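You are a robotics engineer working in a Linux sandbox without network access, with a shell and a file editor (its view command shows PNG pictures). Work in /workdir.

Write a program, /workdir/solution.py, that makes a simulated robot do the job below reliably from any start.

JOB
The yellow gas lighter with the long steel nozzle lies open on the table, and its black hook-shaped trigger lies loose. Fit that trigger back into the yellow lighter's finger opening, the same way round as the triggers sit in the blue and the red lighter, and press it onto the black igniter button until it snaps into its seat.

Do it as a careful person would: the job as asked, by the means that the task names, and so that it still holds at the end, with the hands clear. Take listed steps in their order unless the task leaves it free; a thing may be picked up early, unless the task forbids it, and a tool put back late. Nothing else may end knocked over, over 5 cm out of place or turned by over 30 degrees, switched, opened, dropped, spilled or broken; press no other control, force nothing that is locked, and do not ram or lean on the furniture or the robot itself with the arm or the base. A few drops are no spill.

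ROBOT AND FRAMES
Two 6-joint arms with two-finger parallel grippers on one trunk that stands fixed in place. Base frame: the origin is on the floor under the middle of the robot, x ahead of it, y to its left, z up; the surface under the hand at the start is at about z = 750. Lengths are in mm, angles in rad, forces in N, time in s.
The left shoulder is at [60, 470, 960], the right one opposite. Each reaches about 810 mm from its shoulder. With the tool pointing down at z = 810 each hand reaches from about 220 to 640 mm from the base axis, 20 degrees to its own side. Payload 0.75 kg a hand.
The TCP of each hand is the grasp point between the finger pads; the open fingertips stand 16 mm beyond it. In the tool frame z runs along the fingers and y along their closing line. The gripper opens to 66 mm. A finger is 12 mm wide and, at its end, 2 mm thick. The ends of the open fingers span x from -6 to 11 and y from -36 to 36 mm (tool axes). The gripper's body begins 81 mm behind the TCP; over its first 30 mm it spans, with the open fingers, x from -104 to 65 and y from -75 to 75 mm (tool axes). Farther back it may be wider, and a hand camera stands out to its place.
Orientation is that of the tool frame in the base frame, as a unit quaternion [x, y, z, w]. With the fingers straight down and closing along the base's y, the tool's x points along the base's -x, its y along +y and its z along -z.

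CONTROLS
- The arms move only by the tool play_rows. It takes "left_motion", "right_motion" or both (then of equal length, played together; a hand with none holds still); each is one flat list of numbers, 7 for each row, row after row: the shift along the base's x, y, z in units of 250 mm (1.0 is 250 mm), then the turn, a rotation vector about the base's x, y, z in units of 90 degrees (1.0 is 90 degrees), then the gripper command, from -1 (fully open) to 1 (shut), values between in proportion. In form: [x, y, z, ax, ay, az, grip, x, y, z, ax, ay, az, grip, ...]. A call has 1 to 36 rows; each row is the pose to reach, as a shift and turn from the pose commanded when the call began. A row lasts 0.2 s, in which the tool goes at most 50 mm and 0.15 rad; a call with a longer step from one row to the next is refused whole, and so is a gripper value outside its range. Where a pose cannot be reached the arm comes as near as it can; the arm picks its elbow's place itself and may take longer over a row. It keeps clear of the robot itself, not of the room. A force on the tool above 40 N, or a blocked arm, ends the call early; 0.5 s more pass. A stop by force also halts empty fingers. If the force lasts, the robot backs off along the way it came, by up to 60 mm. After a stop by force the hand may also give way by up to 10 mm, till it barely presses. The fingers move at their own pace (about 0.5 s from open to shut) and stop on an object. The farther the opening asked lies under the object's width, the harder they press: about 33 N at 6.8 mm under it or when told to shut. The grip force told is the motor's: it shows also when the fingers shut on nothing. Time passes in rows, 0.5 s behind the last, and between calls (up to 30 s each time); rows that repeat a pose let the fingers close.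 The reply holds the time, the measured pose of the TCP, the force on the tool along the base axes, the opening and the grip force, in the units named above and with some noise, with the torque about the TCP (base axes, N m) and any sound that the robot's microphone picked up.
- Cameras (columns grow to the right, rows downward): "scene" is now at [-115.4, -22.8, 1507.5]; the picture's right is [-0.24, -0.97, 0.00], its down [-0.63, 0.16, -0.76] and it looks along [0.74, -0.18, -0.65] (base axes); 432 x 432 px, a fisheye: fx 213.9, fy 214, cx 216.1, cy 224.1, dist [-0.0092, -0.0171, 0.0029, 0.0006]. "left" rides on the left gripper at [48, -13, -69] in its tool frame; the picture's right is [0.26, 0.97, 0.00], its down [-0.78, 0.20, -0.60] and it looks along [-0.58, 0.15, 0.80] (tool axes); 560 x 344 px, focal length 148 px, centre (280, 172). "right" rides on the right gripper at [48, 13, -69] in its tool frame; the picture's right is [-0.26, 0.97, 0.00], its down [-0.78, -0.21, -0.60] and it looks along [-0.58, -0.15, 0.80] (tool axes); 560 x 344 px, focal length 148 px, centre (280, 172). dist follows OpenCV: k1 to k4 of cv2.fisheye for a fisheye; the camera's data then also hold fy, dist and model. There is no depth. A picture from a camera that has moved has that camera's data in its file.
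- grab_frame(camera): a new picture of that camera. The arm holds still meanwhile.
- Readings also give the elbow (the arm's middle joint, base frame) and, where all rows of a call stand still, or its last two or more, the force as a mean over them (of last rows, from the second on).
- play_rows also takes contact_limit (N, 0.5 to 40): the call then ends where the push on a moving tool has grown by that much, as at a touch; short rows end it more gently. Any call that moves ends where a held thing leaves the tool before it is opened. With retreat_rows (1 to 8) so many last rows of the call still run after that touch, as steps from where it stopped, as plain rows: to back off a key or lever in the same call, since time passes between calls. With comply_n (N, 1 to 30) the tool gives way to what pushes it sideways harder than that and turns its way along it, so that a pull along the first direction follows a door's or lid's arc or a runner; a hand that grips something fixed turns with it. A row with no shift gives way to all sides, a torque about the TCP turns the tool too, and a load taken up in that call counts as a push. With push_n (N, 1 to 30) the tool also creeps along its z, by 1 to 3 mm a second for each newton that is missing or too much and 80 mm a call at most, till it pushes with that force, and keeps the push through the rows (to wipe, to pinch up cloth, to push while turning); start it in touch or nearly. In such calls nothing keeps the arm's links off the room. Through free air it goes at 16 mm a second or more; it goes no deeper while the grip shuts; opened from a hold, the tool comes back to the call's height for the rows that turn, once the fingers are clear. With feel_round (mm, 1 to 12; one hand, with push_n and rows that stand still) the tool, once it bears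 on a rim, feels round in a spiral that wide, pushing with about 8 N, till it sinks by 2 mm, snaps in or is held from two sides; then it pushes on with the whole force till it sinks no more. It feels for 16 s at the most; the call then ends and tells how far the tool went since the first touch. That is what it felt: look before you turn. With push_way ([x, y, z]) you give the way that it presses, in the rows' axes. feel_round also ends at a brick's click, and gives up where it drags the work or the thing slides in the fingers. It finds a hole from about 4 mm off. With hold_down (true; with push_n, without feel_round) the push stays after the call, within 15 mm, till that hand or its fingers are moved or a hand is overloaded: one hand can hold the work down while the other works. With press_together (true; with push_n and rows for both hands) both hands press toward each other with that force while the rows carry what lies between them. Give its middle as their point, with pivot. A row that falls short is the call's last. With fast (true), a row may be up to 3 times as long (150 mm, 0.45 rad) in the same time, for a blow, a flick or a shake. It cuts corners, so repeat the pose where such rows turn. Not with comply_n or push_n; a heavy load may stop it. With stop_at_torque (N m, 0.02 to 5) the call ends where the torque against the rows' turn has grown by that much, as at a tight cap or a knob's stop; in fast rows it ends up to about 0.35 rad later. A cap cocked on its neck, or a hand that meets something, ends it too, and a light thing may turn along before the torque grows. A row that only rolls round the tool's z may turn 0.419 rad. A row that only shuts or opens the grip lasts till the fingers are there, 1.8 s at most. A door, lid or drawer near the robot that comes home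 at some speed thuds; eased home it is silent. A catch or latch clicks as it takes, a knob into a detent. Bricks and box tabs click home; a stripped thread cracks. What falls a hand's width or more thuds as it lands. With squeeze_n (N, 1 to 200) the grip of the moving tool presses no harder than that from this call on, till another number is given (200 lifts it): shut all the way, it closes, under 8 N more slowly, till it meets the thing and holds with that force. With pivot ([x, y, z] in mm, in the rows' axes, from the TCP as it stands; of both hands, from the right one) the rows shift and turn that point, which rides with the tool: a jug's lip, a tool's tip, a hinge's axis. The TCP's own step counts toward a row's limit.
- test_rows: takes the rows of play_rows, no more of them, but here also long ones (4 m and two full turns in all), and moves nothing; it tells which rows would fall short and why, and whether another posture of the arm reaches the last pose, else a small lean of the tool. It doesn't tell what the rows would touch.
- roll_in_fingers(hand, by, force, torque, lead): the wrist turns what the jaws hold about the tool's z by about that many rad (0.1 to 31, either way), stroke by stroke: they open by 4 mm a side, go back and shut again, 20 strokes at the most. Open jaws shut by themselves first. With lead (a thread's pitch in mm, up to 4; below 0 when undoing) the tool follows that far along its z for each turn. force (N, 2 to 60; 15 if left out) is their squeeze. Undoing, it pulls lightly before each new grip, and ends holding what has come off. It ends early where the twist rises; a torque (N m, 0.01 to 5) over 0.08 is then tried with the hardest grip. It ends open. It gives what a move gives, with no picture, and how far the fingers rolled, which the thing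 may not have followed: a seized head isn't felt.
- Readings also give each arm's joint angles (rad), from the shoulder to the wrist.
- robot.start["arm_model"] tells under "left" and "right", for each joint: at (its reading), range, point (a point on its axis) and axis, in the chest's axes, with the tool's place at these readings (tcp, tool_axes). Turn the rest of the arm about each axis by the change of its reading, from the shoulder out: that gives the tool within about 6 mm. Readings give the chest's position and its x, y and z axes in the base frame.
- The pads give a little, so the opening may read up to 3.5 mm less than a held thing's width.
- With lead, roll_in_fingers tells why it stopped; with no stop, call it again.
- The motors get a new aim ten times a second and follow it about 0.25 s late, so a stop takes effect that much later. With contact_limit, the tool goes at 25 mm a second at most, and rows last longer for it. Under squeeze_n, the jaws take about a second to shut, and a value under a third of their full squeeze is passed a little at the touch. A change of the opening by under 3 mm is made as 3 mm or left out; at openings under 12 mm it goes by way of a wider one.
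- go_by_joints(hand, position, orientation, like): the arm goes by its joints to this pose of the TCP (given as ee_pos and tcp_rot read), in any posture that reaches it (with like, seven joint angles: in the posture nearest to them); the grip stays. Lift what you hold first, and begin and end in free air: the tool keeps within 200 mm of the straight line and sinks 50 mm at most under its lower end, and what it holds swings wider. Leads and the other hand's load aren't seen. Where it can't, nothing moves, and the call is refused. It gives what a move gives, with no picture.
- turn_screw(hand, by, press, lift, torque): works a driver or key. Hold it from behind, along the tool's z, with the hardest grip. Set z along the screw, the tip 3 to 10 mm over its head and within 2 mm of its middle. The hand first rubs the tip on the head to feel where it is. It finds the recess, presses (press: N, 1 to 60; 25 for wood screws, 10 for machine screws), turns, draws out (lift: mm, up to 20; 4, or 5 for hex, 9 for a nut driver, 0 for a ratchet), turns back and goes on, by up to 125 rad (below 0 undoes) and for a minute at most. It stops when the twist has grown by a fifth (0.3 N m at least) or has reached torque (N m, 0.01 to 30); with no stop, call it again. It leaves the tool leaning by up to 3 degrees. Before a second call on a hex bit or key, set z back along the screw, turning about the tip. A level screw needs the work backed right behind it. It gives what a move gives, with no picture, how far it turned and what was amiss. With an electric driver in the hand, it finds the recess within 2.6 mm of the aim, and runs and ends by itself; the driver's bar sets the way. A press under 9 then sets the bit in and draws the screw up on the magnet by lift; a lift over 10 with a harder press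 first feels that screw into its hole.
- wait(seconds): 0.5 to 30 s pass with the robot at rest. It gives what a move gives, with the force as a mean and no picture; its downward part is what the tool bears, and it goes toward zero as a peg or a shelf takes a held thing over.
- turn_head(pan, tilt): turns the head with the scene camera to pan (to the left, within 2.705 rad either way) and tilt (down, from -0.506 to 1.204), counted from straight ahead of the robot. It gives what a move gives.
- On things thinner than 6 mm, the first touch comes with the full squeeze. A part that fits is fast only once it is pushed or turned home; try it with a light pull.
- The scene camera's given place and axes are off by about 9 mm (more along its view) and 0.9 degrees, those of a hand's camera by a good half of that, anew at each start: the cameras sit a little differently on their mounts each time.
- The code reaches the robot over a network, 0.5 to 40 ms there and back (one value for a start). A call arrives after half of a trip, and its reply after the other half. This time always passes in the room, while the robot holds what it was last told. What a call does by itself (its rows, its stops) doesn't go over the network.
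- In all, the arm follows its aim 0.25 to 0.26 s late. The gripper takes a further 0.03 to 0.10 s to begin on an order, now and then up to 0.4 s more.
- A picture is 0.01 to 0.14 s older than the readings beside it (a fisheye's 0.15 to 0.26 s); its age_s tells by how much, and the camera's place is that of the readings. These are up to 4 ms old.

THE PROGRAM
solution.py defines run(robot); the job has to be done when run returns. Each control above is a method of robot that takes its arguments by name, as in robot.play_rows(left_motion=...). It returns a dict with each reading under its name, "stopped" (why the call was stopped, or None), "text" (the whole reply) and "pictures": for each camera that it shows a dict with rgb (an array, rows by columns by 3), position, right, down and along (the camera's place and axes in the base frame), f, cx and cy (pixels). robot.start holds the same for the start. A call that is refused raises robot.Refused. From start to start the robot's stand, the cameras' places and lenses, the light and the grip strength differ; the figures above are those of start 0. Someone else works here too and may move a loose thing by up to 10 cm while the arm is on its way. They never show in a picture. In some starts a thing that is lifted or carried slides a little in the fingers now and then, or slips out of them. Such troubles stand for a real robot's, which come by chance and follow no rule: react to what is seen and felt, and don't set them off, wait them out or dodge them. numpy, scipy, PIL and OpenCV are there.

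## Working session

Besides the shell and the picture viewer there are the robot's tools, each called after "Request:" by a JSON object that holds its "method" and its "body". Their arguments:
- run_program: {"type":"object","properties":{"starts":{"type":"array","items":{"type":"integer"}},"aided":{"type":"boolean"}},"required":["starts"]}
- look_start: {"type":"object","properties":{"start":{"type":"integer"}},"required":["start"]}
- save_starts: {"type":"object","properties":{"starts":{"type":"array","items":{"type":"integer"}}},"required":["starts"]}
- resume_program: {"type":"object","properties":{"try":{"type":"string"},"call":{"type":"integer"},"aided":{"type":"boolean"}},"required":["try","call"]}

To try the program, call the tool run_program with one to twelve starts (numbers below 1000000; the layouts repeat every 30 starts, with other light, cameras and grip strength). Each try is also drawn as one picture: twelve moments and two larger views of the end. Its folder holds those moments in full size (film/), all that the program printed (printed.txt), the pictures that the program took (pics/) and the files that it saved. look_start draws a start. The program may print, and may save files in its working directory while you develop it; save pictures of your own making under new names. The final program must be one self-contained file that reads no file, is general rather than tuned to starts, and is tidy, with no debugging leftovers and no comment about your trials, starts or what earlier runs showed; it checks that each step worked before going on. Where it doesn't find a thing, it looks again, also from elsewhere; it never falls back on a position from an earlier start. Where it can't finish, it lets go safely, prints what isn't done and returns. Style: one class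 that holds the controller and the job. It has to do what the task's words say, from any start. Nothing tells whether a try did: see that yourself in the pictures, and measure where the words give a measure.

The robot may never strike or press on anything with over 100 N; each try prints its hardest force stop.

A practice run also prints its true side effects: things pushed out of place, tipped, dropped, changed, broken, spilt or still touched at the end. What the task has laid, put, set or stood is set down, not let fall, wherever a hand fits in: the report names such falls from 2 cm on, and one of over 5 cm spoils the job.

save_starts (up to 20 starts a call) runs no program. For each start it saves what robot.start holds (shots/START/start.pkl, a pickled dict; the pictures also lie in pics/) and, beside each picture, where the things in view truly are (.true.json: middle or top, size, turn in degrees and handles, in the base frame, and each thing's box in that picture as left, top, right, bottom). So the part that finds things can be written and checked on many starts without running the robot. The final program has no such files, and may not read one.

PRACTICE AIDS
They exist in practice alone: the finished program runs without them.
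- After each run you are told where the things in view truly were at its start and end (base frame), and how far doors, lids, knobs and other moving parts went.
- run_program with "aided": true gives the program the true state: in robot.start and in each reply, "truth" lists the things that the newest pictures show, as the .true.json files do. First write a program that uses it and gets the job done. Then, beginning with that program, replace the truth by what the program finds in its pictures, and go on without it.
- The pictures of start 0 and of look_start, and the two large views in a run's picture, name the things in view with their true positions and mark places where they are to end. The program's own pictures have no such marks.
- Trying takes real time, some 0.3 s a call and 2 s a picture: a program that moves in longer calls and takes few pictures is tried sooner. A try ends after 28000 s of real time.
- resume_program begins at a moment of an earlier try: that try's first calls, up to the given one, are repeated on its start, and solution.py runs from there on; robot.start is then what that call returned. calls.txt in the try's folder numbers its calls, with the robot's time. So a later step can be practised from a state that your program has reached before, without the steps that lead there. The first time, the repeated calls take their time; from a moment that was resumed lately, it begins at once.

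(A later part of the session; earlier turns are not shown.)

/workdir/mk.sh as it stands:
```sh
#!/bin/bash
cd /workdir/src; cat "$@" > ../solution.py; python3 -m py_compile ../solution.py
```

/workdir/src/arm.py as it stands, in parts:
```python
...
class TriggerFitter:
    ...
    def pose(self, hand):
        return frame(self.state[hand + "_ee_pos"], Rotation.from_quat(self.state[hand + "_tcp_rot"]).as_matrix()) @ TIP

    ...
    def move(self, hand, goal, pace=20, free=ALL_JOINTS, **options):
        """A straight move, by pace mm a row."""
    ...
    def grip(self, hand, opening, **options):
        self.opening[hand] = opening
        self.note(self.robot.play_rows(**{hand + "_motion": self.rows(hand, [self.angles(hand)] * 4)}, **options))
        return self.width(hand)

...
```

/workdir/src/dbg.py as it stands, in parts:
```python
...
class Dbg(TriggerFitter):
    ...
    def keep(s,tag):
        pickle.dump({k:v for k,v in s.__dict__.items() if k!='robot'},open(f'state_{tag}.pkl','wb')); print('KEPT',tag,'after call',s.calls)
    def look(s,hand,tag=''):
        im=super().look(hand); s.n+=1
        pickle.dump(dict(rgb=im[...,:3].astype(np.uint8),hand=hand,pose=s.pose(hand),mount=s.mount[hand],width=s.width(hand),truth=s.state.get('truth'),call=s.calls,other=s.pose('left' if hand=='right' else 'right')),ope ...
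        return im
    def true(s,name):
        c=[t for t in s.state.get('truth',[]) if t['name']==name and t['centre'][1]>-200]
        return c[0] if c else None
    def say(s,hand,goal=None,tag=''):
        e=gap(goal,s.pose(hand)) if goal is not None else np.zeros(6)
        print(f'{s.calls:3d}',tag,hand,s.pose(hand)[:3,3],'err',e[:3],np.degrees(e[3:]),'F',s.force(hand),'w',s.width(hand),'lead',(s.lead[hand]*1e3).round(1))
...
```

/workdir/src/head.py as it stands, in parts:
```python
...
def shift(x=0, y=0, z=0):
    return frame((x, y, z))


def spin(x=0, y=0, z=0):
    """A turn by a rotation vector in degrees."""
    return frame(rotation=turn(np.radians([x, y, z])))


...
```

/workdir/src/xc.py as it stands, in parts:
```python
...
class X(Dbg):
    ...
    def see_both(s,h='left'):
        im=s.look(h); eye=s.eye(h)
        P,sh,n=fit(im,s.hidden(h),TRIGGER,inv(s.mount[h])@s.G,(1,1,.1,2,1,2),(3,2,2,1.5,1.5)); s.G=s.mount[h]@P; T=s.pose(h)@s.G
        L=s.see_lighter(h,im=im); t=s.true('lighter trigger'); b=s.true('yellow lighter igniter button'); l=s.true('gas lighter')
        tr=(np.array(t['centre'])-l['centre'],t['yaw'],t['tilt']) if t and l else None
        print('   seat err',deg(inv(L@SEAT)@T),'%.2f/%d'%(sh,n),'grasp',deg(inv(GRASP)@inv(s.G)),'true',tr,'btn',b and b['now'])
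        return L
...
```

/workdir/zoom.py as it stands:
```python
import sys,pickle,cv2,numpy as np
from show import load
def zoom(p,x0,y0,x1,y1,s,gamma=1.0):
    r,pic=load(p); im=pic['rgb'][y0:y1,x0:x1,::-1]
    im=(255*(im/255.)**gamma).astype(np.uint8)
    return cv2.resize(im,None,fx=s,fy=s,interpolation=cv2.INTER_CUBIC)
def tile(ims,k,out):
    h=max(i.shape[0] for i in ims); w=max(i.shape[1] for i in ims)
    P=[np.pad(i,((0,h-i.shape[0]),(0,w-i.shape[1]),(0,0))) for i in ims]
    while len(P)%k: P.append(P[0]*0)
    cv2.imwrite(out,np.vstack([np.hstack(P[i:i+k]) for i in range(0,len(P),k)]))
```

```bash
cd /workdir; ls runs runs/012_start0 runs/012_start0/film runs/012_start0/pics | head -120; cat runs/012_start0/printed.txt | head -80; cat sv.py; cat ov.py
```

```text
runs:
002_start1
004_start6
005_start20
006_start20
006_start5
007_start0
008_start0
009_start0
010_start0
011_start0
012_start0

runs/012_start0:
calls.txt
film
film.png
pics
plays.pkl
printed.txt
solution.py
state_down.pkl
view_014_left.pkl
view_015_left.pkl
view_016_left.pkl
view_017_left.pkl
view_018_left.pkl
view_019_left.pkl
view_020_left.pkl
view_021_left.pkl
view_022_left.pkl
view_023_left.pkl
view_024_left.pkl
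view_025_left.pkl
view_026_left.pkl

runs/012_start0/film:
00_0s.png
01_6s.png
02_17s.png
03_23s.png
04_30s.png
05_35s.png
06_46s.png
07_51s.png
08_57s.png
09_63s.png
10_74s.png
11_74s.png

runs/012_start0/pics:
057_left.json
057_left.png
058_left.json
058_left.png
063_left.json
063_left.png
067_left.json
067_left.png
072_left.json
072_left.png
077_left.json
077_left.png
080_left.json
080_left.png
084_left.json
084_left.png
089_left.json
089_left.png
092_left.json
092_left.png
094_left.json
094_left.png
096_left.json
096_left.png
098_left.json
098_left.png
101_left.json
101_left.png
   lighter left [333.74 108.89 747.95   2.43  -0.64  -3.37] 0.45/40 ([331.0, 105.0, 757.0], 0.0, 0)
   seat err [ 2.24  0.04 13.86  2.84  2.42  2.32] 0.85/110 grasp [ 0.17 -0.61  0.56  0.53  0.24 -1.19] true (array([-31.,   1.,  15.]), -102.0, 5) btn -0.0
  5 up11 False left [312.41  98.02 766.41] err [ 0.2  -0.63  0.71] [0.17 0.41 0.01] F [ 3.9 -6.4 -4.5] w 1.9 lead [-0.1 -6.3 -1.  -1.9  3.7  2.8]
   lighter left [334.28 108.79 747.97   2.44  -0.64  -2.99] 0.45/38 ([331.0, 105.0, 757.0], 0.0, 0)
   seat err [-0.31 -0.3  11.8   0.1   0.37 -0.4 ] 0.78/101 grasp [ 0.13 -0.6   0.55  0.5   0.28 -1.2 ] true (array([-34.,   1.,  13.]), -104.0, 2) btn -0.0
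  8 up8 True left [312.74  98.34 762.78] err [-0.15 -0.2   0.04] [-0.45 -0.08 -0.05] F [ 2.5 -4.2 -4.6] w 1.9 lead [ 0.  -5.9  1.5  0.4  1.8  3.9]
   lighter left [334.8  109.29 748.02   2.45  -0.64  -2.8 ] 0.46/40 ([331.0, 105.0, 757.0], 0.0, 0)
   seat err [-0.62 -0.59  7.89 -0.41 -0.07 -0.24] 0.76/98 grasp [ 0.12 -0.62  0.52  0.55  0.25 -1.21] true (array([-34.,   1.,   9.]), -104.0, 1) btn -0.0
 13 up5 False left [313.17  98.38 760.52] err [-0.31 -0.7   0.7 ] [-0.88 -1.18  0.08] F [ 5.4 -9.3  0.1] w 1.9 lead [-2.5 -0.9  1.3 -0.4  4.2  0.6]
   lighter left [334.98 109.42 748.06   2.46  -0.64  -2.63] 0.45/39 ([331.0, 105.0, 757.0], 0.0, 0)
   seat err [-0.26 -0.3   5.31  1.74 -0.11  0.58] 0.66/85 grasp [ 0.47 -1.23 -0.25  3.14 -0.83 -0.61] true (array([-33.,   1.,   8.]), -103.0, 3) btn -0.0
 17 up3 True left [313.17  98.25 759.28] err [-0.16 -0.35  0.69] [ 1.15 -0.9  -0.21] F [  6.  -12.3   0.9] w 1.9 lead [-0.8  3.6  7.  -3.6 -5.4  6. ]
   lighter left [335.22 109.77 748.11   2.47  -0.64  -2.44] 0.57/49 ([331.0, 105.0, 757.0], 0.0, 0)
   seat err [-0.11 -0.45  3.81  1.39  0.2  -0.54] 0.68/84 grasp [ 0.63 -1.3  -0.48  3.36 -1.9  -0.75] true (array([-33.,   1.,   7.]), -104.0, 5) btn -0.0
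 20 up1 True left [313.24  98.59 756.96] err [-0.23 -0.3   0.09] [ 0.93 -0.39 -0.06] F [  8.3 -13.8   0.6] w 1.9 lead [-1.   5.   0.4 -1.2  4.7  2. ]
   lighter left [335.15 109.89 748.14   2.48  -0.64  -2.41] 0.54/46 ([331.0, 105.0, 757.0], 0.0, 0)
   seat err [ 0.41  0.11  1.3   1.31  0.87 -0.5 ] 0.72/90 grasp [ 1.06 -1.73 -0.75  3.73 -3.14 -1.14] true (array([-33.,   1.,   6.]), -104.0, 8) btn -0.0
 23 up0 True left [313.3   98.5  755.75] err [ 0.34 -0.12 -0.4 ] [1.1  0.62 0.12] F [  7.1 -11.7   3.6] w 1.9 lead [-0.4  5.8  3.1  1.2 -0.5 -2. ]
   lighter left [335.5  110.   748.18   2.49  -0.64  -2.19] 0.59/50 ([331.0, 105.0, 757.0], 0.0, 0)
   seat err [ 0.33  0.08  0.07  1.98  1.89 -1.11] 0.60/74 grasp [ 1.16 -1.77 -1.1   4.64 -4.38 -2.11] true (array([-33.,   1.,   5.]), -104.0, 10) btn -0.0
 28 up-1 False left [312.64  98.92 756.99] err [-0.63  0.28  1.45] [-0.5  -0.3  -0.27] F [-8.1 11.9  5.8] w 1.9 lead [-2.3 19.  -4.   1.2  1.8 -0.6]
   lighter left [335.27 110.5  748.23   2.5   -0.64  -2.13] 0.61/52 ([331.0, 105.0, 757.0], 0.0, 0)
   seat err [-0.17 -0.02  0.35  0.11  0.7  -0.62] 0.58/71 grasp [ 1.22 -1.78 -1.34  5.25 -5.42 -2.39] true (array([-35.,   1.,   5.]), -103.0, 9) btn -0.0
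KEPT down after call 29
 30 push[ 0.  0. -3.] left [312.84  98.42 756.79] err [0. 0. 0.] [0. 0. 0.] F [-5.7 11.  10.6] w 1.9 lead [-2.3 19.  -4.   1.2  1.8 -0.6]
   lighter left [335.35 110.66 748.27   2.51  -0.64  -1.98] 0.64/56 ([331.0, 105.0, 757.0], 0.0, 0)
   seat err [ 0.   -0.53  0.24  0.42  1.82 -0.68] 0.67/83 grasp [ 1.28 -1.85 -1.53  5.59 -6.54 -2.27] true (array([-34.,   1.,   5.]), -103.0, 9) btn -0.0
 32 push[ 0.  0. -3.] left [312.94  98.08 755.39] err [0. 0. 0.] [0. 0. 0.] F [-6.3 10.  12. ] w 1.9 lead [-2.3 19.  -4.   1.2  1.8 -0.6]
   lighter left [335.43 110.46 748.29   2.53  -0.63  -2.16] 0.66/57 ([331.0, 105.0, 757.0], 0.0, 0)
   seat err [ 0.4  -0.75 -1.12 -0.58  2.93 -1.22] 0.57/68 grasp [ 1.5  -1.81 -1.44  4.71 -7.7  -2.89] true (array([-34.,   0.,   4.]), -103.0, 11) btn -0.0
 34 push[ 0.  0. -3.] left [313.8   96.61 755.28] err [0. 0. 0.] [0. 0. 0.] F [-8.  11.8 16.5] w 1.9 lead [-2.3 19.  -4.   1.2  1.8 -0.6]
   lighter left [336.22 109.06 748.26   2.54  -0.63  -2.01] 0.67/58 ([332.0, 103.0, 757.0], 0.0, 0)
   seat err [ 0.51 -0.82 -1.2  -1.04  3.56 -1.45] 0.62/73 grasp [ 1.52 -1.71 -1.45  4.49 -8.58 -3.04] true (array([-34.,   1.,   4.]), -103.0, 11) btn -0.0
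 36 push[ 0.  0. -3.] left [314.77  94.88 755.38] err [0. 0. 0.] [0. 0. 0.] F [-6.7 10.6 18.7] w 1.9 lead [-2.3 19.  -4.   1.2  1.8 -0.6]
   lighter left [337.14 107.44 748.23   2.55  -0.62  -2.07] 0.66/57 ([333.0, 102.0, 757.0], -1.0, 0)
   seat err [ 0.57 -0.94 -1.12 -1.59  4.   -1.19] 0.61/71 grasp [ 1.57 -1.77 -1.45  4.42 -9.27 -2.78] true (array([-34.,   0.,   5.]), -103.0, 11) btn -0.0
 38 push[ 0.  0. -3.] left [315.8   93.81 755.29] err [0. 0. 0.] [0. 0. 0.] F [-6.1  8.9 22. ] w 1.9 lead [-2.3 19.  -4.   1.2  1.8 -0.6]
   lighter left [338.21 106.35 748.22   2.56  -0.61  -2.39] 0.64/57 ([333.0, 100.0, 757.0], -1.0, 0)
   seat err [ 0.52 -1.09 -1.18 -1.42  4.46 -1.05] 0.59/69 grasp [ 1.53 -1.74 -1.56  4.83 -9.87 -2.82] true (array([-34.,   1.,   5.]), -103.0, 11) btn -0.0
import sys,pickle,cv2,numpy as np,glob
from zoom import tile
def show(paths,s=1.5,k=2,out='v/a.png',crop=None,gamma=.7):
    ims=[]
    for p in paths:
        v=pickle.load(open(p,'rb')); im=(255*(v['rgb'][:,:,::-1]/255)**gamma).astype(np.uint8)
        if crop: im=im[crop[1]:crop[3],crop[0]:crop[2]]
        im=cv2.resize(im,None,fx=s,fy=s,interpolation=cv2.INTER_CUBIC); cv2.putText(im,p.split('/')[-1][:-4]+' c%d'%v['call'],(5,18),0,.6,(0,0,255),2); ims.append(im)
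    tile(ims,k,out)
if __name__=='__main__':
    run=sorted(glob.glob(f'runs/{sys.argv[1]}*'))[0]; s=float(sys.argv[2]); k=int(sys.argv[3]); crop=None if sys.argv[4]=='-' else eval(sys.argv[4])
    show([glob.glob(f'{run}/view_{int(n):03d}*')[0] for n in sys.argv[5:]],s,k,crop=crop)
import pickle,glob,sys
from solution import *
from zoom import tile
def overlay(v,model,T,hid,box=None,px=500,gamma=.6):
    im=channels(v['rgb']); eye=v['pose']@v['mount']; P=inv(eye)@T
    i,u,n=outline(model,P,hid); r,s=find_edges(im,u,n,model['colour'][i],2); good=(s>4)&(np.abs(r)<.7)
    c=(u.min(0)+u.max(0))/2; sc=.8*px/np.ptp(u,axis=0).max()
    M=np.array([[sc,0,px/2-sc*c[0]],[0,sc,px/2-sc*c[1]]]); o=cv2.warpAffine((255*(v['rgb'][:,:,::-1]/255)**gamma).astype(np.uint8),M,(px,px),flags=cv2.INTER_CUBIC)
    for q,g in zip(u,good): cv2.circle(o,tuple(int(round(a)) for a in M@np.r_[q,1]),1 if g else 2,(0,255,255) if g else (0,0,255),-1)
    return o
def ld(run,n):
    v=pickle.load(open(glob.glob(f'runs/{run}*/view_{n:03d}*')[0],'rb')); return v,channels(v['rgb']),finger_mask(v['mount'],v['width']),v['pose']@v['mount']
if __name__=='__main__':
    ims=[]
    for n,T in ((4,(387.5,19.1,751.2,10.7)),(5,(387.8,18.8,752,10.4)),(7,(388,18.6,752.4,10.7)),(8,(388,19.2,752.9,9.9))):
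        v,im,hid,eye=ld('009',n)
        P,sh,cn=fit(im,hid,TRIGGER,inv(eye)@shift(*T[:3])@spin(2,-1,T[3]),(6,6,6,2,2,8),(3,2,2,1.5,1.5)); ims.append(overlay(v,TRIGGER,eye@P,hid,px=600))
    tile(ims,2,'v/a.png')
```

```bash
cd /workdir; ls shots/0 shots/0/pics; cat shots/0/pics/*left.true.json 2>/dev/null | head -c 6000
```

```text
shots/0:
pics
start.pkl

shots/0/pics:
000_left.json
000_left.png
000_left.true.json
000_right.json
000_right.png
000_right.true.json
000_scene.json
000_scene.png
000_scene.true.json
{"time_s": 0.0, "things": [{"name": "yellow lighter igniter button", "centre": [277.0, 111.0, 759.0], "moves": "slides", "axis": [-1.0, 0.0, 0.0], "now": -0.0, "shut_open": [0.0, 4.0]}, {"name": "lighter trigger", "centre": [385.0, 13.0, 754.0], "size": [28.0, 45.0, 8.0], "yaw": -90.0, "tilt": 0, "foot_top_z": [750.0, 758.0], "box": [90, 8, 115, 46]}, {"name": "ignition wire", "centre": [305.0, 108.0, 761.0], "corners": [[334.0, 99.0, 761.0], [315.0, 116.0, 760.0], [276.0, 95.0, 761.0], [276.0, 95.0, 761.0]], "top_z": 762.0}, {"name": "gas lighter", "centre": [331.0, 105.0, 757.0], "size": [270.0, 44.0, 15.0], "yaw": 0.0, "tilt": 0, "foot_top_z": [750.0, 765.0], "box": [148, 0, 174, 102]}, {"name": "gas hose", "centre": [298.0, 105.0, 756.0], "corners": [[334.0, 101.0, 759.0], [334.0, 101.0, 759.0], [259.0, 96.0, 759.0], [259.0, 96.0, 759.0]], "top_z": 760.0}, {"name": "yellow lighter gas lever", "centre": [266.0, 101.0, 761.0], "moves": "slides", "axis": [-1.0, 0.0, 0.0], "now": -0.0, "shut_open": [0.0, 4.0]}, {"name": "tape roll", "centre": [572.0, 345.0, 763.0], "size": [90.0, 90.0, 24.0], "yaw": -70.0, "tilt": 1, "foot_top_z": [750.0, 775.0], "box": [260, 152, 295, 185]}, {"name": "lighter cover", "centre": [548.0, 184.0, 755.0], "size": [157.0, 44.0, 9.0],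 "yaw": 58.0, "tilt": 180, "foot_top_z": [751.0, 760.0], "box": [183, 118, 244, 167]}, {"name": "small screwdriver", "centre": [575.0, -7.0, 758.0], "size": [134.0, 15.0, 18.0], "yaw": 51.0, "tilt": 30, "foot_top_z": [747.0, 770.0], "box": [90, 111, 129, 137]}, {"name": "tweezers", "centre": [505.0, 476.0, 754.0], "size": [128.0, 7.0, 9.0], "yaw": -8.0, "tilt": 0, "foot_top_z": [750.0, 759.0], "box": [319, 137, 352, 176]}, {"name": "lighter cover", "centre": [525.0, -243.0, 764.0], "size": [157.0, 44.0, 9.0], "yaw": 3.0, "tilt": 0, "foot_top_z": [759.0, 768.0], "box": [0, 100, 5, 117]}, {"name": "lighter trigger", "centre": [548.0, -239.0, 759.0], "size": [28.0, 44.0, 8.0], "yaw": -90.0, "tilt": 0, "foot_top_z": [755.0, 763.0]}, {"name": "gas lighter", "centre": [581.0, -240.0, 757.0], "size": [270.0, 44.0, 15.0], "yaw": 3.0, "tilt": 0, "foot_top_z": [750.0, 765.0], "box": [0, 97, 16, 128]}, {"name": "pliers", "centre": [498.0, 562.0, 758.0], "size": [173.0, 40.0, 16.0], "yaw": -22.0, "tilt": 1, "foot_top_z": [748.0, 767.0], "handles": [[464.0, 585.0, 757.0]], "box": [357, 136, 396, 168]}, {"name": "tape tile", "centre": [635.0, 425.0, 751.0], "size": [60.0, 40.0, 3.0], "yaw": -82.0, "tilt": 0, "foot_top_z": [750.0, 753.0], "box": [287, 183, 309, 194]}, {"name": "lighter collar", "centre": [640.0, -16.0, 759.0], "size": [32.0, 19.0, 16.0], "yaw": -174.0, "tilt": 180, "foot_top_z": [751.0, 767.0]}]}
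```

```bash
cd /workdir; rm -f v/a.png; python3 sv.py 012 3 2 "(170,60,400,260)" 14 17 20 26; cat runs/011_start0/printed.txt | head -70
```

```text
   lighter left [334.89 107.67 751.58   2.4   -0.66   0.66] 0.96/79 ([332.0, 104.0, 757.0], 2.0, 0)
   seat err [-0.33  2.52 -1.77  4.64  2.05  0.67] 0.72/92 grasp [ 0.54 -1.38 -1.08  4.17 -0.66 -0.08] true (array([-33.,   1.,   4.]), -101.0, 3) btn -0.0
  2 push[ 0.  0. -3.] left [314.99  98.13 756.76] err [0. 0. 0.] [0. 0. 0.] F [-0.7  2.8  2.7] w 1.9 lead [  0.3   5.4 -12.    0.4   1.8  -5.7]
   lighter left [334.67 107.64 751.65   2.4   -0.62   0.74] 0.94/78 ([332.0, 104.0, 757.0], 2.0, 0)
   seat err [-0.1   2.62 -1.96  6.3   1.46  0.93] 0.73/95 grasp [ 0.65 -1.59 -1.46  5.82 -0.1   0.16] true (array([-33.,   1.,   4.]), -101.0, 3) btn -0.0
  4 push[ 0.  0. -3.] left [315.96  97.04 756.44] err [0. 0. 0.] [0. 0. 0.] F [-0.8  1.3  5.4] w 1.9 lead [  0.3   5.4 -12.    0.4   1.8  -5.7]
   lighter left [335.52 107.03 751.49   2.39  -0.59   0.68] 0.94/79 ([332.0, 103.0, 757.0], 2.0, 0)
   seat err [ 0.14  2.   -2.89  3.33  2.55  0.38] 0.75/96 grasp [ 0.66 -1.31 -1.75  3.2  -1.46 -0.38] true (array([-32.,   1.,   3.]), -101.0, 3) btn -0.0
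  6 push[ 0.  0. -3.] left [316.06  96.84 756.34] err [0. 0. 0.] [0. 0. 0.] F [-3.1  6.3  9. ] w 1.9 lead [  0.3   5.4 -12.    0.4   1.8  -5.7]
   lighter left [335.63 107.07 751.51   2.39  -0.55   0.71] 0.97/84 ([332.0, 103.0, 757.0], 2.0, 0)
   seat err [ 0.13  1.73 -3.07  2.32  3.22  0.21] 0.77/98 grasp [ 0.63 -1.23 -1.7   2.19 -2.18 -0.54] true (array([-32.,   0.,   3.]), -101.0, 3) btn -0.0
  8 push[ 0.  0. -3.] left [316.09  96.11 756.43] err [0. 0. 0.] [0. 0. 0.] F [-6.5  8.9 12.2] w 1.9 lead [  0.3   5.4 -12.    0.4   1.8  -5.7]
   lighter left [335.36 106.63 751.58   2.39  -0.51   0.63] 0.95/81 ([332.0, 103.0, 758.0], 2.0, 0)
   seat err [ 0.35  1.25 -2.5   2.15  2.34 -0.  ] 0.78/101 grasp [ 0.46 -1.07 -0.94  2.14 -1.45 -0.83] true (array([-32.,   0.,   2.]), -101.0, 3) btn -0.0
 10 push[ 0.  0. -3.] left [316.43  95.54 755.42] err [0. 0. 0.] [0. 0. 0.] F [-1.9  4.9 16.4] w 1.9 lead [  0.3   5.4 -12.    0.4   1.8  -5.7]
   lighter left [335.83 106.53 752.12   2.38  -0.47   0.78] 0.95/84 ([332.0, 102.0, 758.0], 2.0, 1)
   seat err [ 0.08  0.64 -3.    0.21  3.32 -0.85] 0.79/99 grasp [ 0.12 -0.74  0.33  0.43 -2.6  -1.54] true (array([-31.,   0.,   2.]), -101.0, 5) btn -0.0
 12 push[ 0.  0. -3.] left [316.76  95.01 755.32] err [0. 0. 0.] [0. 0. 0.] F [-5.   8.8 21.1] w 1.9 lead [  0.3   5.4 -12.    0.4   1.8  -5.7]
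   lighter left [336.01 106.22 751.78   2.38  -0.45   1.24] 0.96/85 ([333.0, 102.0, 758.0], 3.0, 1)
   seat err [ 0.17  0.61 -2.61 -0.07  3.45 -1.24] 0.78/98 grasp [ 0.03 -0.67  0.53  0.25 -2.89 -1.47] true (array([-32.,   0.,   2.]), -101.0, 5) btn -0.0
 14 push[ 0.  0. -3.] left [318.4   92.51 755.48] err [0. 0. 0.] [0. 0. 0.] F [-3.8  5.6 22.7] w 1.9 lead [  0.3   5.4 -12.    0.4   1.8  -5.7]
   lighter left [337.27 104.52 751.32   2.37  -0.44   2.62] 0.95/84 ([334.0, 100.0, 758.0], 4.0, 0)
   seat err [ 0.54  0.62 -2.24 -1.05  2.93 -2.41] 0.76/96 grasp [ 0.06 -0.72  0.6  -0.08 -2.84 -1.26] true (array([-32.,  -1.,   1.]), -101.0, 4) btn -0.0
 16 push[-3.  0.  0.] left [318.6   92.18 755.48] err [0. 0. 0.] [0. 0. 0.] F [ 4.  -2.7 22.5] w 1.9 lead [  0.3   5.4 -12.    0.4   1.8  -5.7]
   lighter left [337.58 104.36 751.47   2.36  -0.41   2.76] 0.97/85 ([334.0, 100.0, 758.0], 4.0, 0)
   seat err [ 0.39  0.52 -2.32 -1.32  2.86 -2.64] 0.76/95 grasp [ 0.01 -0.69  0.75 -0.24 -2.81 -1.34] true (array([-32.,  -1.,   1.]), -101.0, 4) btn -0.0
 18 push[-3.  0.  0.] left [318.56  92.1  755.47] err [0. 0. 0.] [0. 0. 0.] F [ 8.  -6.1 20.5] w 1.9 lead [  0.3   5.4 -12.    0.4   1.8  -5.7]
   lighter left [337.51 104.3  751.38   2.36  -0.37   2.89] 0.96/85 ([334.0, 100.0, 757.0], 4.0, 0)
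   seat err [ 0.38  0.51 -2.22 -1.44  2.52 -2.62] 0.76/95 grasp [ 0.   -0.65  0.87 -0.13 -2.73 -1.42] true (array([-32.,  -1.,   2.]), -101.0, 4) btn -0.0
 20 push[-3.  0.  0.] left [318.26  92.13 755.45] err [0. 0. 0.] [0. 0. 0.] F [11.2 -7.3 17.3] w 1.9 lead [  0.3   5.4 -12.    0.4   1.8  -5.7]
   lighter left [337.46 104.4  751.27   2.36  -0.34   3.01] 0.96/85 ([334.0, 100.0, 757.0], 4.0, 0)
   seat err [ 0.19  0.65 -2.52 -0.96  2.22 -2.5 ] 0.75/95 grasp [ 0.14 -0.86  0.45  0.58 -2.81 -1.31] true (array([-32.,  -1.,   2.]), -101.0, 4) btn -0.0
 22 push[-3.  0.  0.] left [317.9   92.09 755.34] err [0. 0. 0.] [0. 0. 0.] F [12.2 -7.1 18.7] w 1.9 lead [  0.3   5.4 -12.    0.4   1.8  -5.7]
   lighter left [337.28 104.33 751.16   2.35  -0.31   3.04] 0.95/82 ([334.0, 100.0, 757.0], 4.0, 0)
   seat err [ 0.1   0.9  -2.88  0.24  2.08 -2.09] 0.76/96 grasp [ 0.34 -1.18 -0.14  1.89 -2.81 -0.98] true (array([-32.,  -1.,   2.]), -100.0, 4) btn -0.0
 24 push[-3.  0.  0.] left [316.23  92.05 755.34] err [0. 0. 0.] [0. 0. 0.] F [13.9 -8.  17.7] w 1.9 lead [  0.3   5.4 -12.    0.4   1.8  -5.7]
   lighter left [335.71 104.49 751.1    2.34  -0.29   3.58] 0.97/83 ([332.0, 100.0, 757.0], 5.0, 0)
   seat err [ 0.04  1.05 -3.12  1.02  2.97 -1.96] 0.75/95 grasp [ 0.53 -1.37 -0.78  2.77 -3.84 -0.43] true (array([-32.,  -2.,   2.]), -100.0, 4) btn 0.0
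```

View /workdir/v/a.png

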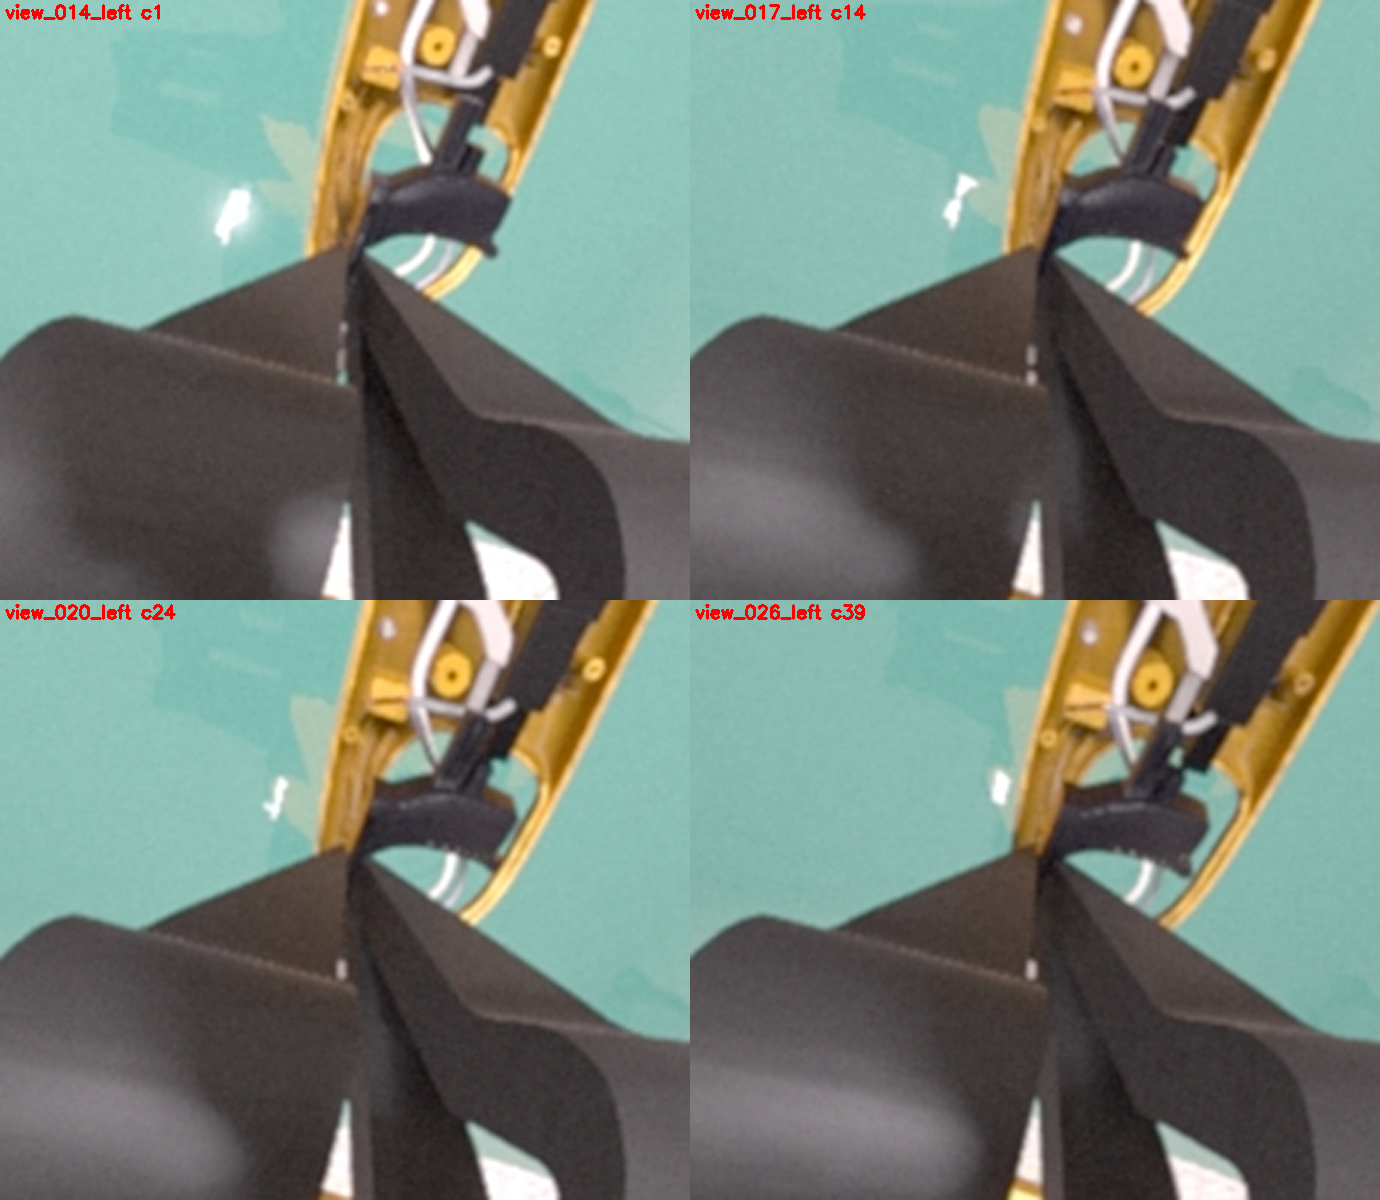

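View /workdir/runs/012_start0/film.png

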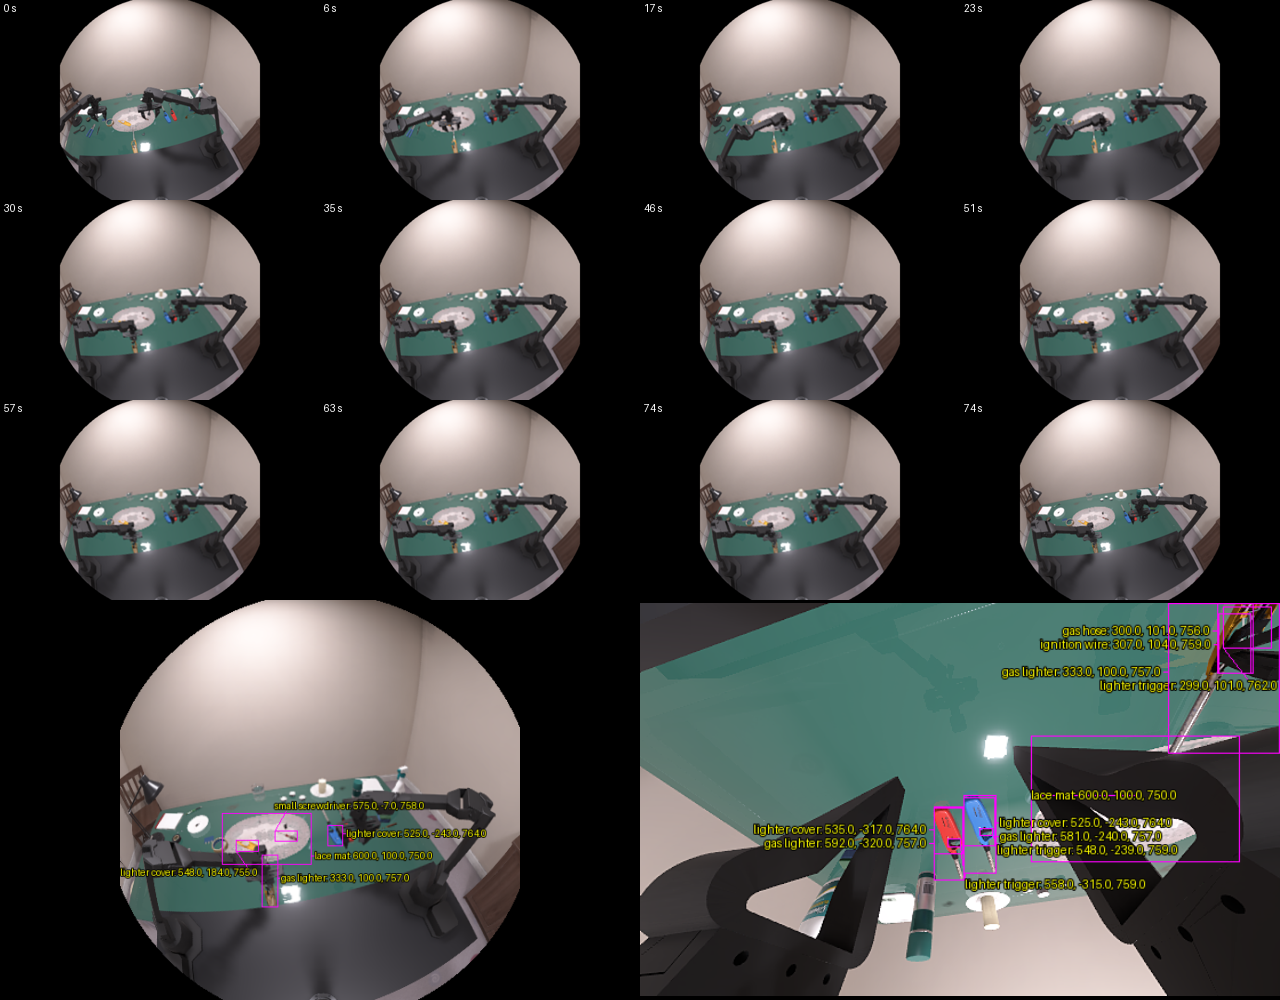

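```bash
cd /workdir; ls runs/010_start0; tail -30 runs/010_start0/printed.txt; cat > src/x4.py <<'E'
def run(robot):
    c=X(robot,'/workdir/runs/010_start0/state_down.pkl'); h='left'; c.calls=0
    c.L[h]=shift(334.9,107.7,749)@spin(2.4,-.7,.66)
    c.see_both()
    print(c.grip(h,12)); c.say(h); c.look(h); print(c.true('lighter trigger'),c.true('gas lighter'))
    c.G=None
    c.move(h,shift(z=15)@c.pose(h),5); c.look(h); print(c.true('lighter trigger'),c.true('gas lighter'))
    c.grip(h,60); c.look(h)
    c.move(h,shift(-10,12,15)@c.pose(h),5); c.look(h); print(c.true('lighter trigger'),c.true('gas lighter'))
    c.keep('free')
E
./mk.sh head.py arm.py dbg.py xc.py x4.py
```

```text
calls.txt
film
film.png
pics
plays.pkl
printed.txt
solution.py
state_hover.pkl
view_001_left.pkl
view_002_left.pkl
view_003_left.pkl
view_004_left.pkl
view_005_left.pkl
view_006_left.pkl
view_007_left.pkl
view_008_left.pkl
view_009_left.pkl
view_010_left.pkl
view_011_left.pkl
view_012_left.pkl
view_013_left.pkl
view_014_left.pkl
view_015_left.pkl
view_016_left.pkl
view_017_left.pkl
view_018_left.pkl
   lighter left [334.29 110.69 748.56   5.44   1.89  -0.61] ([331.0, 105.0, 757.0], 0.0, 0)
   seat err [ 0.53 -0.31  7.13 -0.21  1.34 -0.01] 0.84/107 grasp [ 0.47 -1.   -1.2   1.46 -1.94 -0.71] true (array([-31.,   0.,  11.]), -102.0, 4) btn -0.0
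 57 up5 False left [314.5   98.29 762.22] err [-0.45  0.01 -0.05] [-0.19  1.45  0.02] F [-3.6  5.5  1.1] w 1.9 lead [ 0.4  5.6 -1.1 -3.4 -5.4  6. ]
   lighter left [334.28 110.25 748.39   5.67   1.82  -0.9 ] ([331.0, 105.0, 757.0], 0.0, 0)
   seat err [-0.47  0.36  5.52 -0.29  1.42  0.17] 0.78/99 grasp [ 0.41 -0.98 -1.05  1.62 -1.83 -0.7 ] true (array([-32.,   0.,   9.]), -102.0, 4) btn -0.0
 62 up3 False left [313.9   97.67 760.01] err [-0.95 -0.45  0.11] [-0.72  1.41  0.09] F [ 2.8 -5.1  0.6] w 1.9 lead [ 0.6  4.8 -0.2 -1.2  1.8  6. ]
   lighter left [334.5  110.31 748.03   5.87   1.7   -0.68] ([331.0, 105.0, 757.0], 0.0, 0)
   seat err [-1.25 -0.23  4.08  0.87  0.73  0.13] 0.70/88 grasp [ 0.4  -1.13 -0.87  3.42 -1.04 -0.29] true (array([-33.,   0.,   7.]), -102.0, 4) btn -0.0
 67 up1 False left [314.14  99.46 757.18] err [-0.91  1.32 -0.1 ] [ 0.76  0.25 -0.17] F [-7.  10.8  0.1] w 1.9 lead [ 0.3  5.7 -4.  -1.2  0.5  6. ]
   lighter left [334.08 110.68 748.33   5.66   1.94   0.99] ([331.0, 105.0, 757.0], 2.0, 0)
   seat err [-0.43  1.93  0.77  1.71 -0.81 -1.83] 0.65/85 grasp [ 0.38 -1.25 -0.68  4.13 -0.33 -0.31] true (array([-32.,   2.,   4.]), -103.0, 4) btn -0.0
 72 up0 False left [314.79  98.34 756.66] err [-0.2   0.37  0.19] [ 1.35 -0.86  0.11] F [-0.8  0.5 -0.5] w 1.9 lead [0.2 5.1 0.6 3.6 1.8 0.6]
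   searched
Traceback (most recent call last):
  File "solution.py", line 587, in run
    g=c.to_seat(shift(0,0,up)); ok=c.settle(h,g,tries=4); c.say(h,g,f'up{up} {ok}'); c.see_both()
                                                                                     ~~~~~~~~~~^^
  File "solution.py", line 563, in see_both
    L=s.see_lighter(h,im=im); t=s.true('lighter trigger'); b=s.true('yellow lighter igniter button'); l=s.true('gas lighter')
  File "solution.py", line 558, in see_lighter
    t=s.true('gas lighter'); print('   lighter',h,deg(T),t and (t['centre'],t['yaw'],t['tilt']))
                                                  ~~~^^^
  File "solution.py", line 512, in deg
    def deg(T): return np.r_[T[:3,3], np.degrees(rotvec(T[:3,:3]))]
                             ~^^^^^^
TypeError: 'NoneType' object is not subscriptable
```

Request:
{"method": "resume_program", "body": {"try": "010_start0", "call": 72, "aided": true}}

```text
start 0: the program crashed; ended at 65 s after 0 calls; force stops 0; side effects: lighter trigger is still touched; picture: runs/013_start0/film.png
truly, at the start (base frame, mm): yellow lighter igniter button middle [277.0, 111.0, 759.0], slid to -0.0 (shut 0.0, open 4.0); lighter trigger middle [385.0, 13.0, 754.0], turned -90.0 degrees; ignition wire middle [305.0, 108.0, 761.0]; gas lighter middle [331.0, 105.0, 757.0], turned 0.0 degrees; gas hose middle [298.0, 105.0, 756.0]; yellow lighter gas lever middle [266.0, 101.0, 761.0], slid to -0.0 (shut 0.0, open 4.0); tape roll middle [572.0, 345.0, 763.0], turned -70.0 degrees; lighter cover middle [548.0, 184.0, 755.0], turned 58.0 degrees; small screwdriver middle [575.0, -7.0, 758.0], turned 51.0 degrees; tweezers middle [505.0, 476.0, 754.0], turned -8.0 degrees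; lighter cover middle [525.0, -243.0, 764.0], turned 3.0 degrees; lighter trigger middle [548.0, -239.0, 759.0], turned -90.0 degrees; gas lighter middle [581.0, -240.0, 757.0], turned 3.0 degrees; pliers middle [498.0, 562.0, 758.0], turned -22.0 degrees; tape tile middle [635.0, 425.0, 751.0], turned -82.0 degrees; lighter collar middle [640.0, -16.0, 759.0], turned -174.0 degrees
truly, at the end (base frame, mm): yellow lighter igniter button middle [277.0, 108.0, 759.0], slid to -0.0 (shut 0.0, open 4.0); ignition wire middle [305.0, 105.0, 758.0]; lighter trigger middle [299.0, 105.0, 761.0], turned -101.0 degrees; gas hose middle [298.0, 102.0, 756.0]; gas lighter middle [332.0, 104.0, 757.0], turned 2.0 degrees; yellow lighter gas lever middle [267.0, 97.0, 761.0], slid to -0.0 (shut 0.0, open 4.0); yellow lighter flame lever middle [258.0, 84.0, 759.0], turned to 0.0 degrees (shut -14.0, open 14.0); lighter cover middle [548.0, 184.0, 755.0], turned 58.0 degrees; small screwdriver middle [575.0, -7.0, 758.0], turned 51.0 degrees; lighter cover middle [525.0, -243.0, 764.0], turned 3.0 degrees; lace mat middle [600.0, 100.0, 750.0], its own corners [[476.0, 273.0, 750.0], [476.0, -73.0, 750.0], [724.0, -74.0, 750.0], [724.0, 273.0, 750.0]], 100% lying open; lighter cover middle [535.0, -317.0, 764.0], turned -4.0 degrees; gas lighter middle [581.0, -240.0, 757.0], turned 3.0 degrees; lighter trigger middle [548.0, -239.0, 759.0], turned -90.0 degrees; gas lighter middle [592.0, -320.0, 757.0], turned -4.0 degrees; lighter trigger middle [558.0, -315.0, 759.0], turned -90.0 degrees
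truly, parts that move: yellow lighter igniter button slides from 0 (shut) to 4 (open) mm: -0 at the start, -0 to -0 on the way, -0 at the end; yellow lighter gas lever slides from 0 (shut) to 4 (open) mm: -0 at the start, -0 to -0 on the way, -0 at the end; yellow lighter flame lever turns from -14 (shut) to 14 (open) degrees: 0 at the start, 0 to 0 on the way, 0 at the end
Traceback (most recent call last):
  File "solution.py", line 580, in run
    c=X(robot,'/workdir/runs/010_start0/state_down.pkl'); h='left'; c.calls=0
  File "solution.py", line 517, in __init__
    d=pickle.load(open(saved,'rb')); s.__dict__.update(d); s.robot=robot; s.state.update(robot.start)
                  ~~~~^^^^^^^^^^^^
FileNotFoundError: [Errno 2] No such file or directory: '/workdir/runs/010_start0/state_down.pkl'
```

```bash
cd /workdir; sed -i 's/state_down/state_hover/' src/x4.py; sed -i "s/    c.see_both()/    c.G=inv(GRASP@shift(.5,-1.3,-.7)@spin(4,-.3,-.3)); c.see_both()/" src/x4.py; ./mk.sh head.py arm.py dbg.py xc.py x4.py
```

```text
(no output)
```

Request:
{"method": "resume_program", "body": {"try": "010_start0", "call": 72, "aided": true}}

```text
start 0: the program ran to its end; ended at 72 s after 9 calls; force stops 0; side effects: none; picture: runs/014_start0/film.png
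truly, at the start (base frame, mm): yellow lighter igniter button middle [277.0, 111.0, 759.0], slid to -0.0 (shut 0.0, open 4.0); lighter trigger middle [385.0, 13.0, 754.0], turned -90.0 degrees; ignition wire middle [305.0, 108.0, 761.0]; gas lighter middle [331.0, 105.0, 757.0], turned 0.0 degrees; gas hose middle [298.0, 105.0, 756.0]; yellow lighter gas lever middle [266.0, 101.0, 761.0], slid to -0.0 (shut 0.0, open 4.0); tape roll middle [572.0, 345.0, 763.0], turned -70.0 degrees; lighter cover middle [548.0, 184.0, 755.0], turned 58.0 degrees; small screwdriver middle [575.0, -7.0, 758.0], turned 51.0 degrees; tweezers middle [505.0, 476.0, 754.0], turned -8.0 degrees; lighter cover middle [525.0, -243.0, 764.0], turned 3.0 degrees; lighter trigger middle [548.0, -239.0, 759.0], turned -90.0 degrees; gas lighter middle [581.0, -240.0, 757.0], turned 3.0 degrees; pliers middle [498.0, 562.0, 758.0], turned -22.0 degrees; tape tile middle [635.0, 425.0, 751.0], turned -82.0 degrees; lighter collar middle [640.0, -16.0, 759.0], turned -174.0 degrees
truly, at the end (base frame, mm): yellow lighter igniter button middle [278.0, 106.0, 759.0], slid to -0.0 (shut 0.0, open 4.0); lighter trigger middle [301.0, 100.0, 759.0], turned -108.0 degrees; ignition wire middle [306.0, 102.0, 758.0]; gas hose middle [299.0, 99.0, 756.0]; gas lighter middle [332.0, 99.0, 757.0], turned 0.0 degrees; yellow lighter gas lever middle [267.0, 96.0, 761.0], slid to -0.0 (shut 0.0, open 4.0); yellow lighter flame lever middle [258.0, 82.0, 759.0], turned to 0.0 degrees (shut -14.0, open 14.0); lighter cover middle [548.0, 184.0, 755.0], turned 58.0 degrees; lighter cover middle [525.0, -243.0, 764.0], turned 3.0 degrees; small screwdriver middle [575.0, -7.0, 758.0], turned 51.0 degrees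; lighter cover middle [535.0, -317.0, 764.0], turned -4.0 degrees; lace mat middle [600.0, 100.0, 750.0], its own corners [[476.0, 273.0, 750.0], [476.0, -73.0, 750.0], [724.0, -74.0, 750.0], [724.0, 273.0, 750.0]], 100% lying open; gas lighter middle [581.0, -240.0, 757.0], turned 3.0 degrees; lighter trigger middle [548.0, -239.0, 759.0], turned -90.0 degrees; gas lighter middle [592.0, -320.0, 757.0], turned -4.0 degrees; lighter trigger middle [558.0, -315.0, 759.0], turned -90.0 degrees
truly, parts that move: yellow lighter igniter button slides from 0 (shut) to 4 (open) mm: -0 at the start, -0 to -0 on the way, -0 at the end; yellow lighter gas lever slides from 0 (shut) to 4 (open) mm: -0 at the start, -0 to -0 on the way, -0 at the end; yellow lighter flame lever turns from -14 (shut) to 14 (open) degrees: 0 at the start, 0 to 0 on the way, 0 at the end
   lighter left [334.94 107.9  749.04   2.42  -0.67  -0.32] 0.55/46 ([332.0, 104.0, 757.0], 2.0, 0)
   seat err [0.88 1.72 1.04 6.41 1.34 1.93] 0.72/93 grasp [ 0.56 -1.56 -1.09  5.96  0.15  0.23] true (array([-33.,   1.,   4.]), -101.0, 3) btn -0.0
11.8
  2  left [314.26  99.11 756.87] err [0. 0. 0.] [0. 0. 0.] F [ 0.9 -0.9 -0.3] w 11.8 lead [  0.3   5.4 -12.    0.4   1.8  -5.7]
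{'name': 'lighter trigger', 'centre': [300.0, 102.0, 760.0], 'size': [28.0, 45.0, 8.0], 'yaw': -101.0, 'tilt': 1, 'foot_top_z': [756.0, 765.0]} {'name': 'gas lighter', 'centre': [332.0, 99.0, 757.0], 'size': [270.0, 44.0, 15.0], 'yaw': 0.0, 'tilt': 0, 'foot_top_z': [750.0, 765.0]}
{'name': 'lighter trigger', 'centre': [301.0, 100.0, 759.0], 'size': [28.0, 45.0, 8.0], 'yaw': -108.0, 'tilt': 6, 'foot_top_z': [753.0, 766.0]} {'name': 'gas lighter', 'centre': [332.0, 99.0, 757.0], 'size': [270.0, 44.0, 15.0], 'yaw': 0.0, 'tilt': 0, 'foot_top_z': [750.0, 765.0]}
{'name': 'lighter trigger', 'centre': [301.0, 100.0, 759.0], 'size': [28.0, 45.0, 8.0], 'yaw': -108.0, 'tilt': 6, 'foot_top_z': [753.0, 766.0]} {'name': 'gas lighter', 'centre': [332.0, 99.0, 757.0], 'size': [270.0, 44.0, 15.0], 'yaw': 0.0, 'tilt': 0, 'foot_top_z': [750.0, 765.0]}
KEPT free after call 9
```

```bash
cd /workdir; rm -f v/a.png; ls runs/014_start0; python3 sv.py 014 3 3 "(200,60,380,260)" 14 15 16 17 18
```

```text
calls.txt
film
film.png
pics
plays.pkl
printed.txt
solution.py
state_free.pkl
view_014_left.pkl
view_015_left.pkl
view_016_left.pkl
view_017_left.pkl
view_018_left.pkl
```

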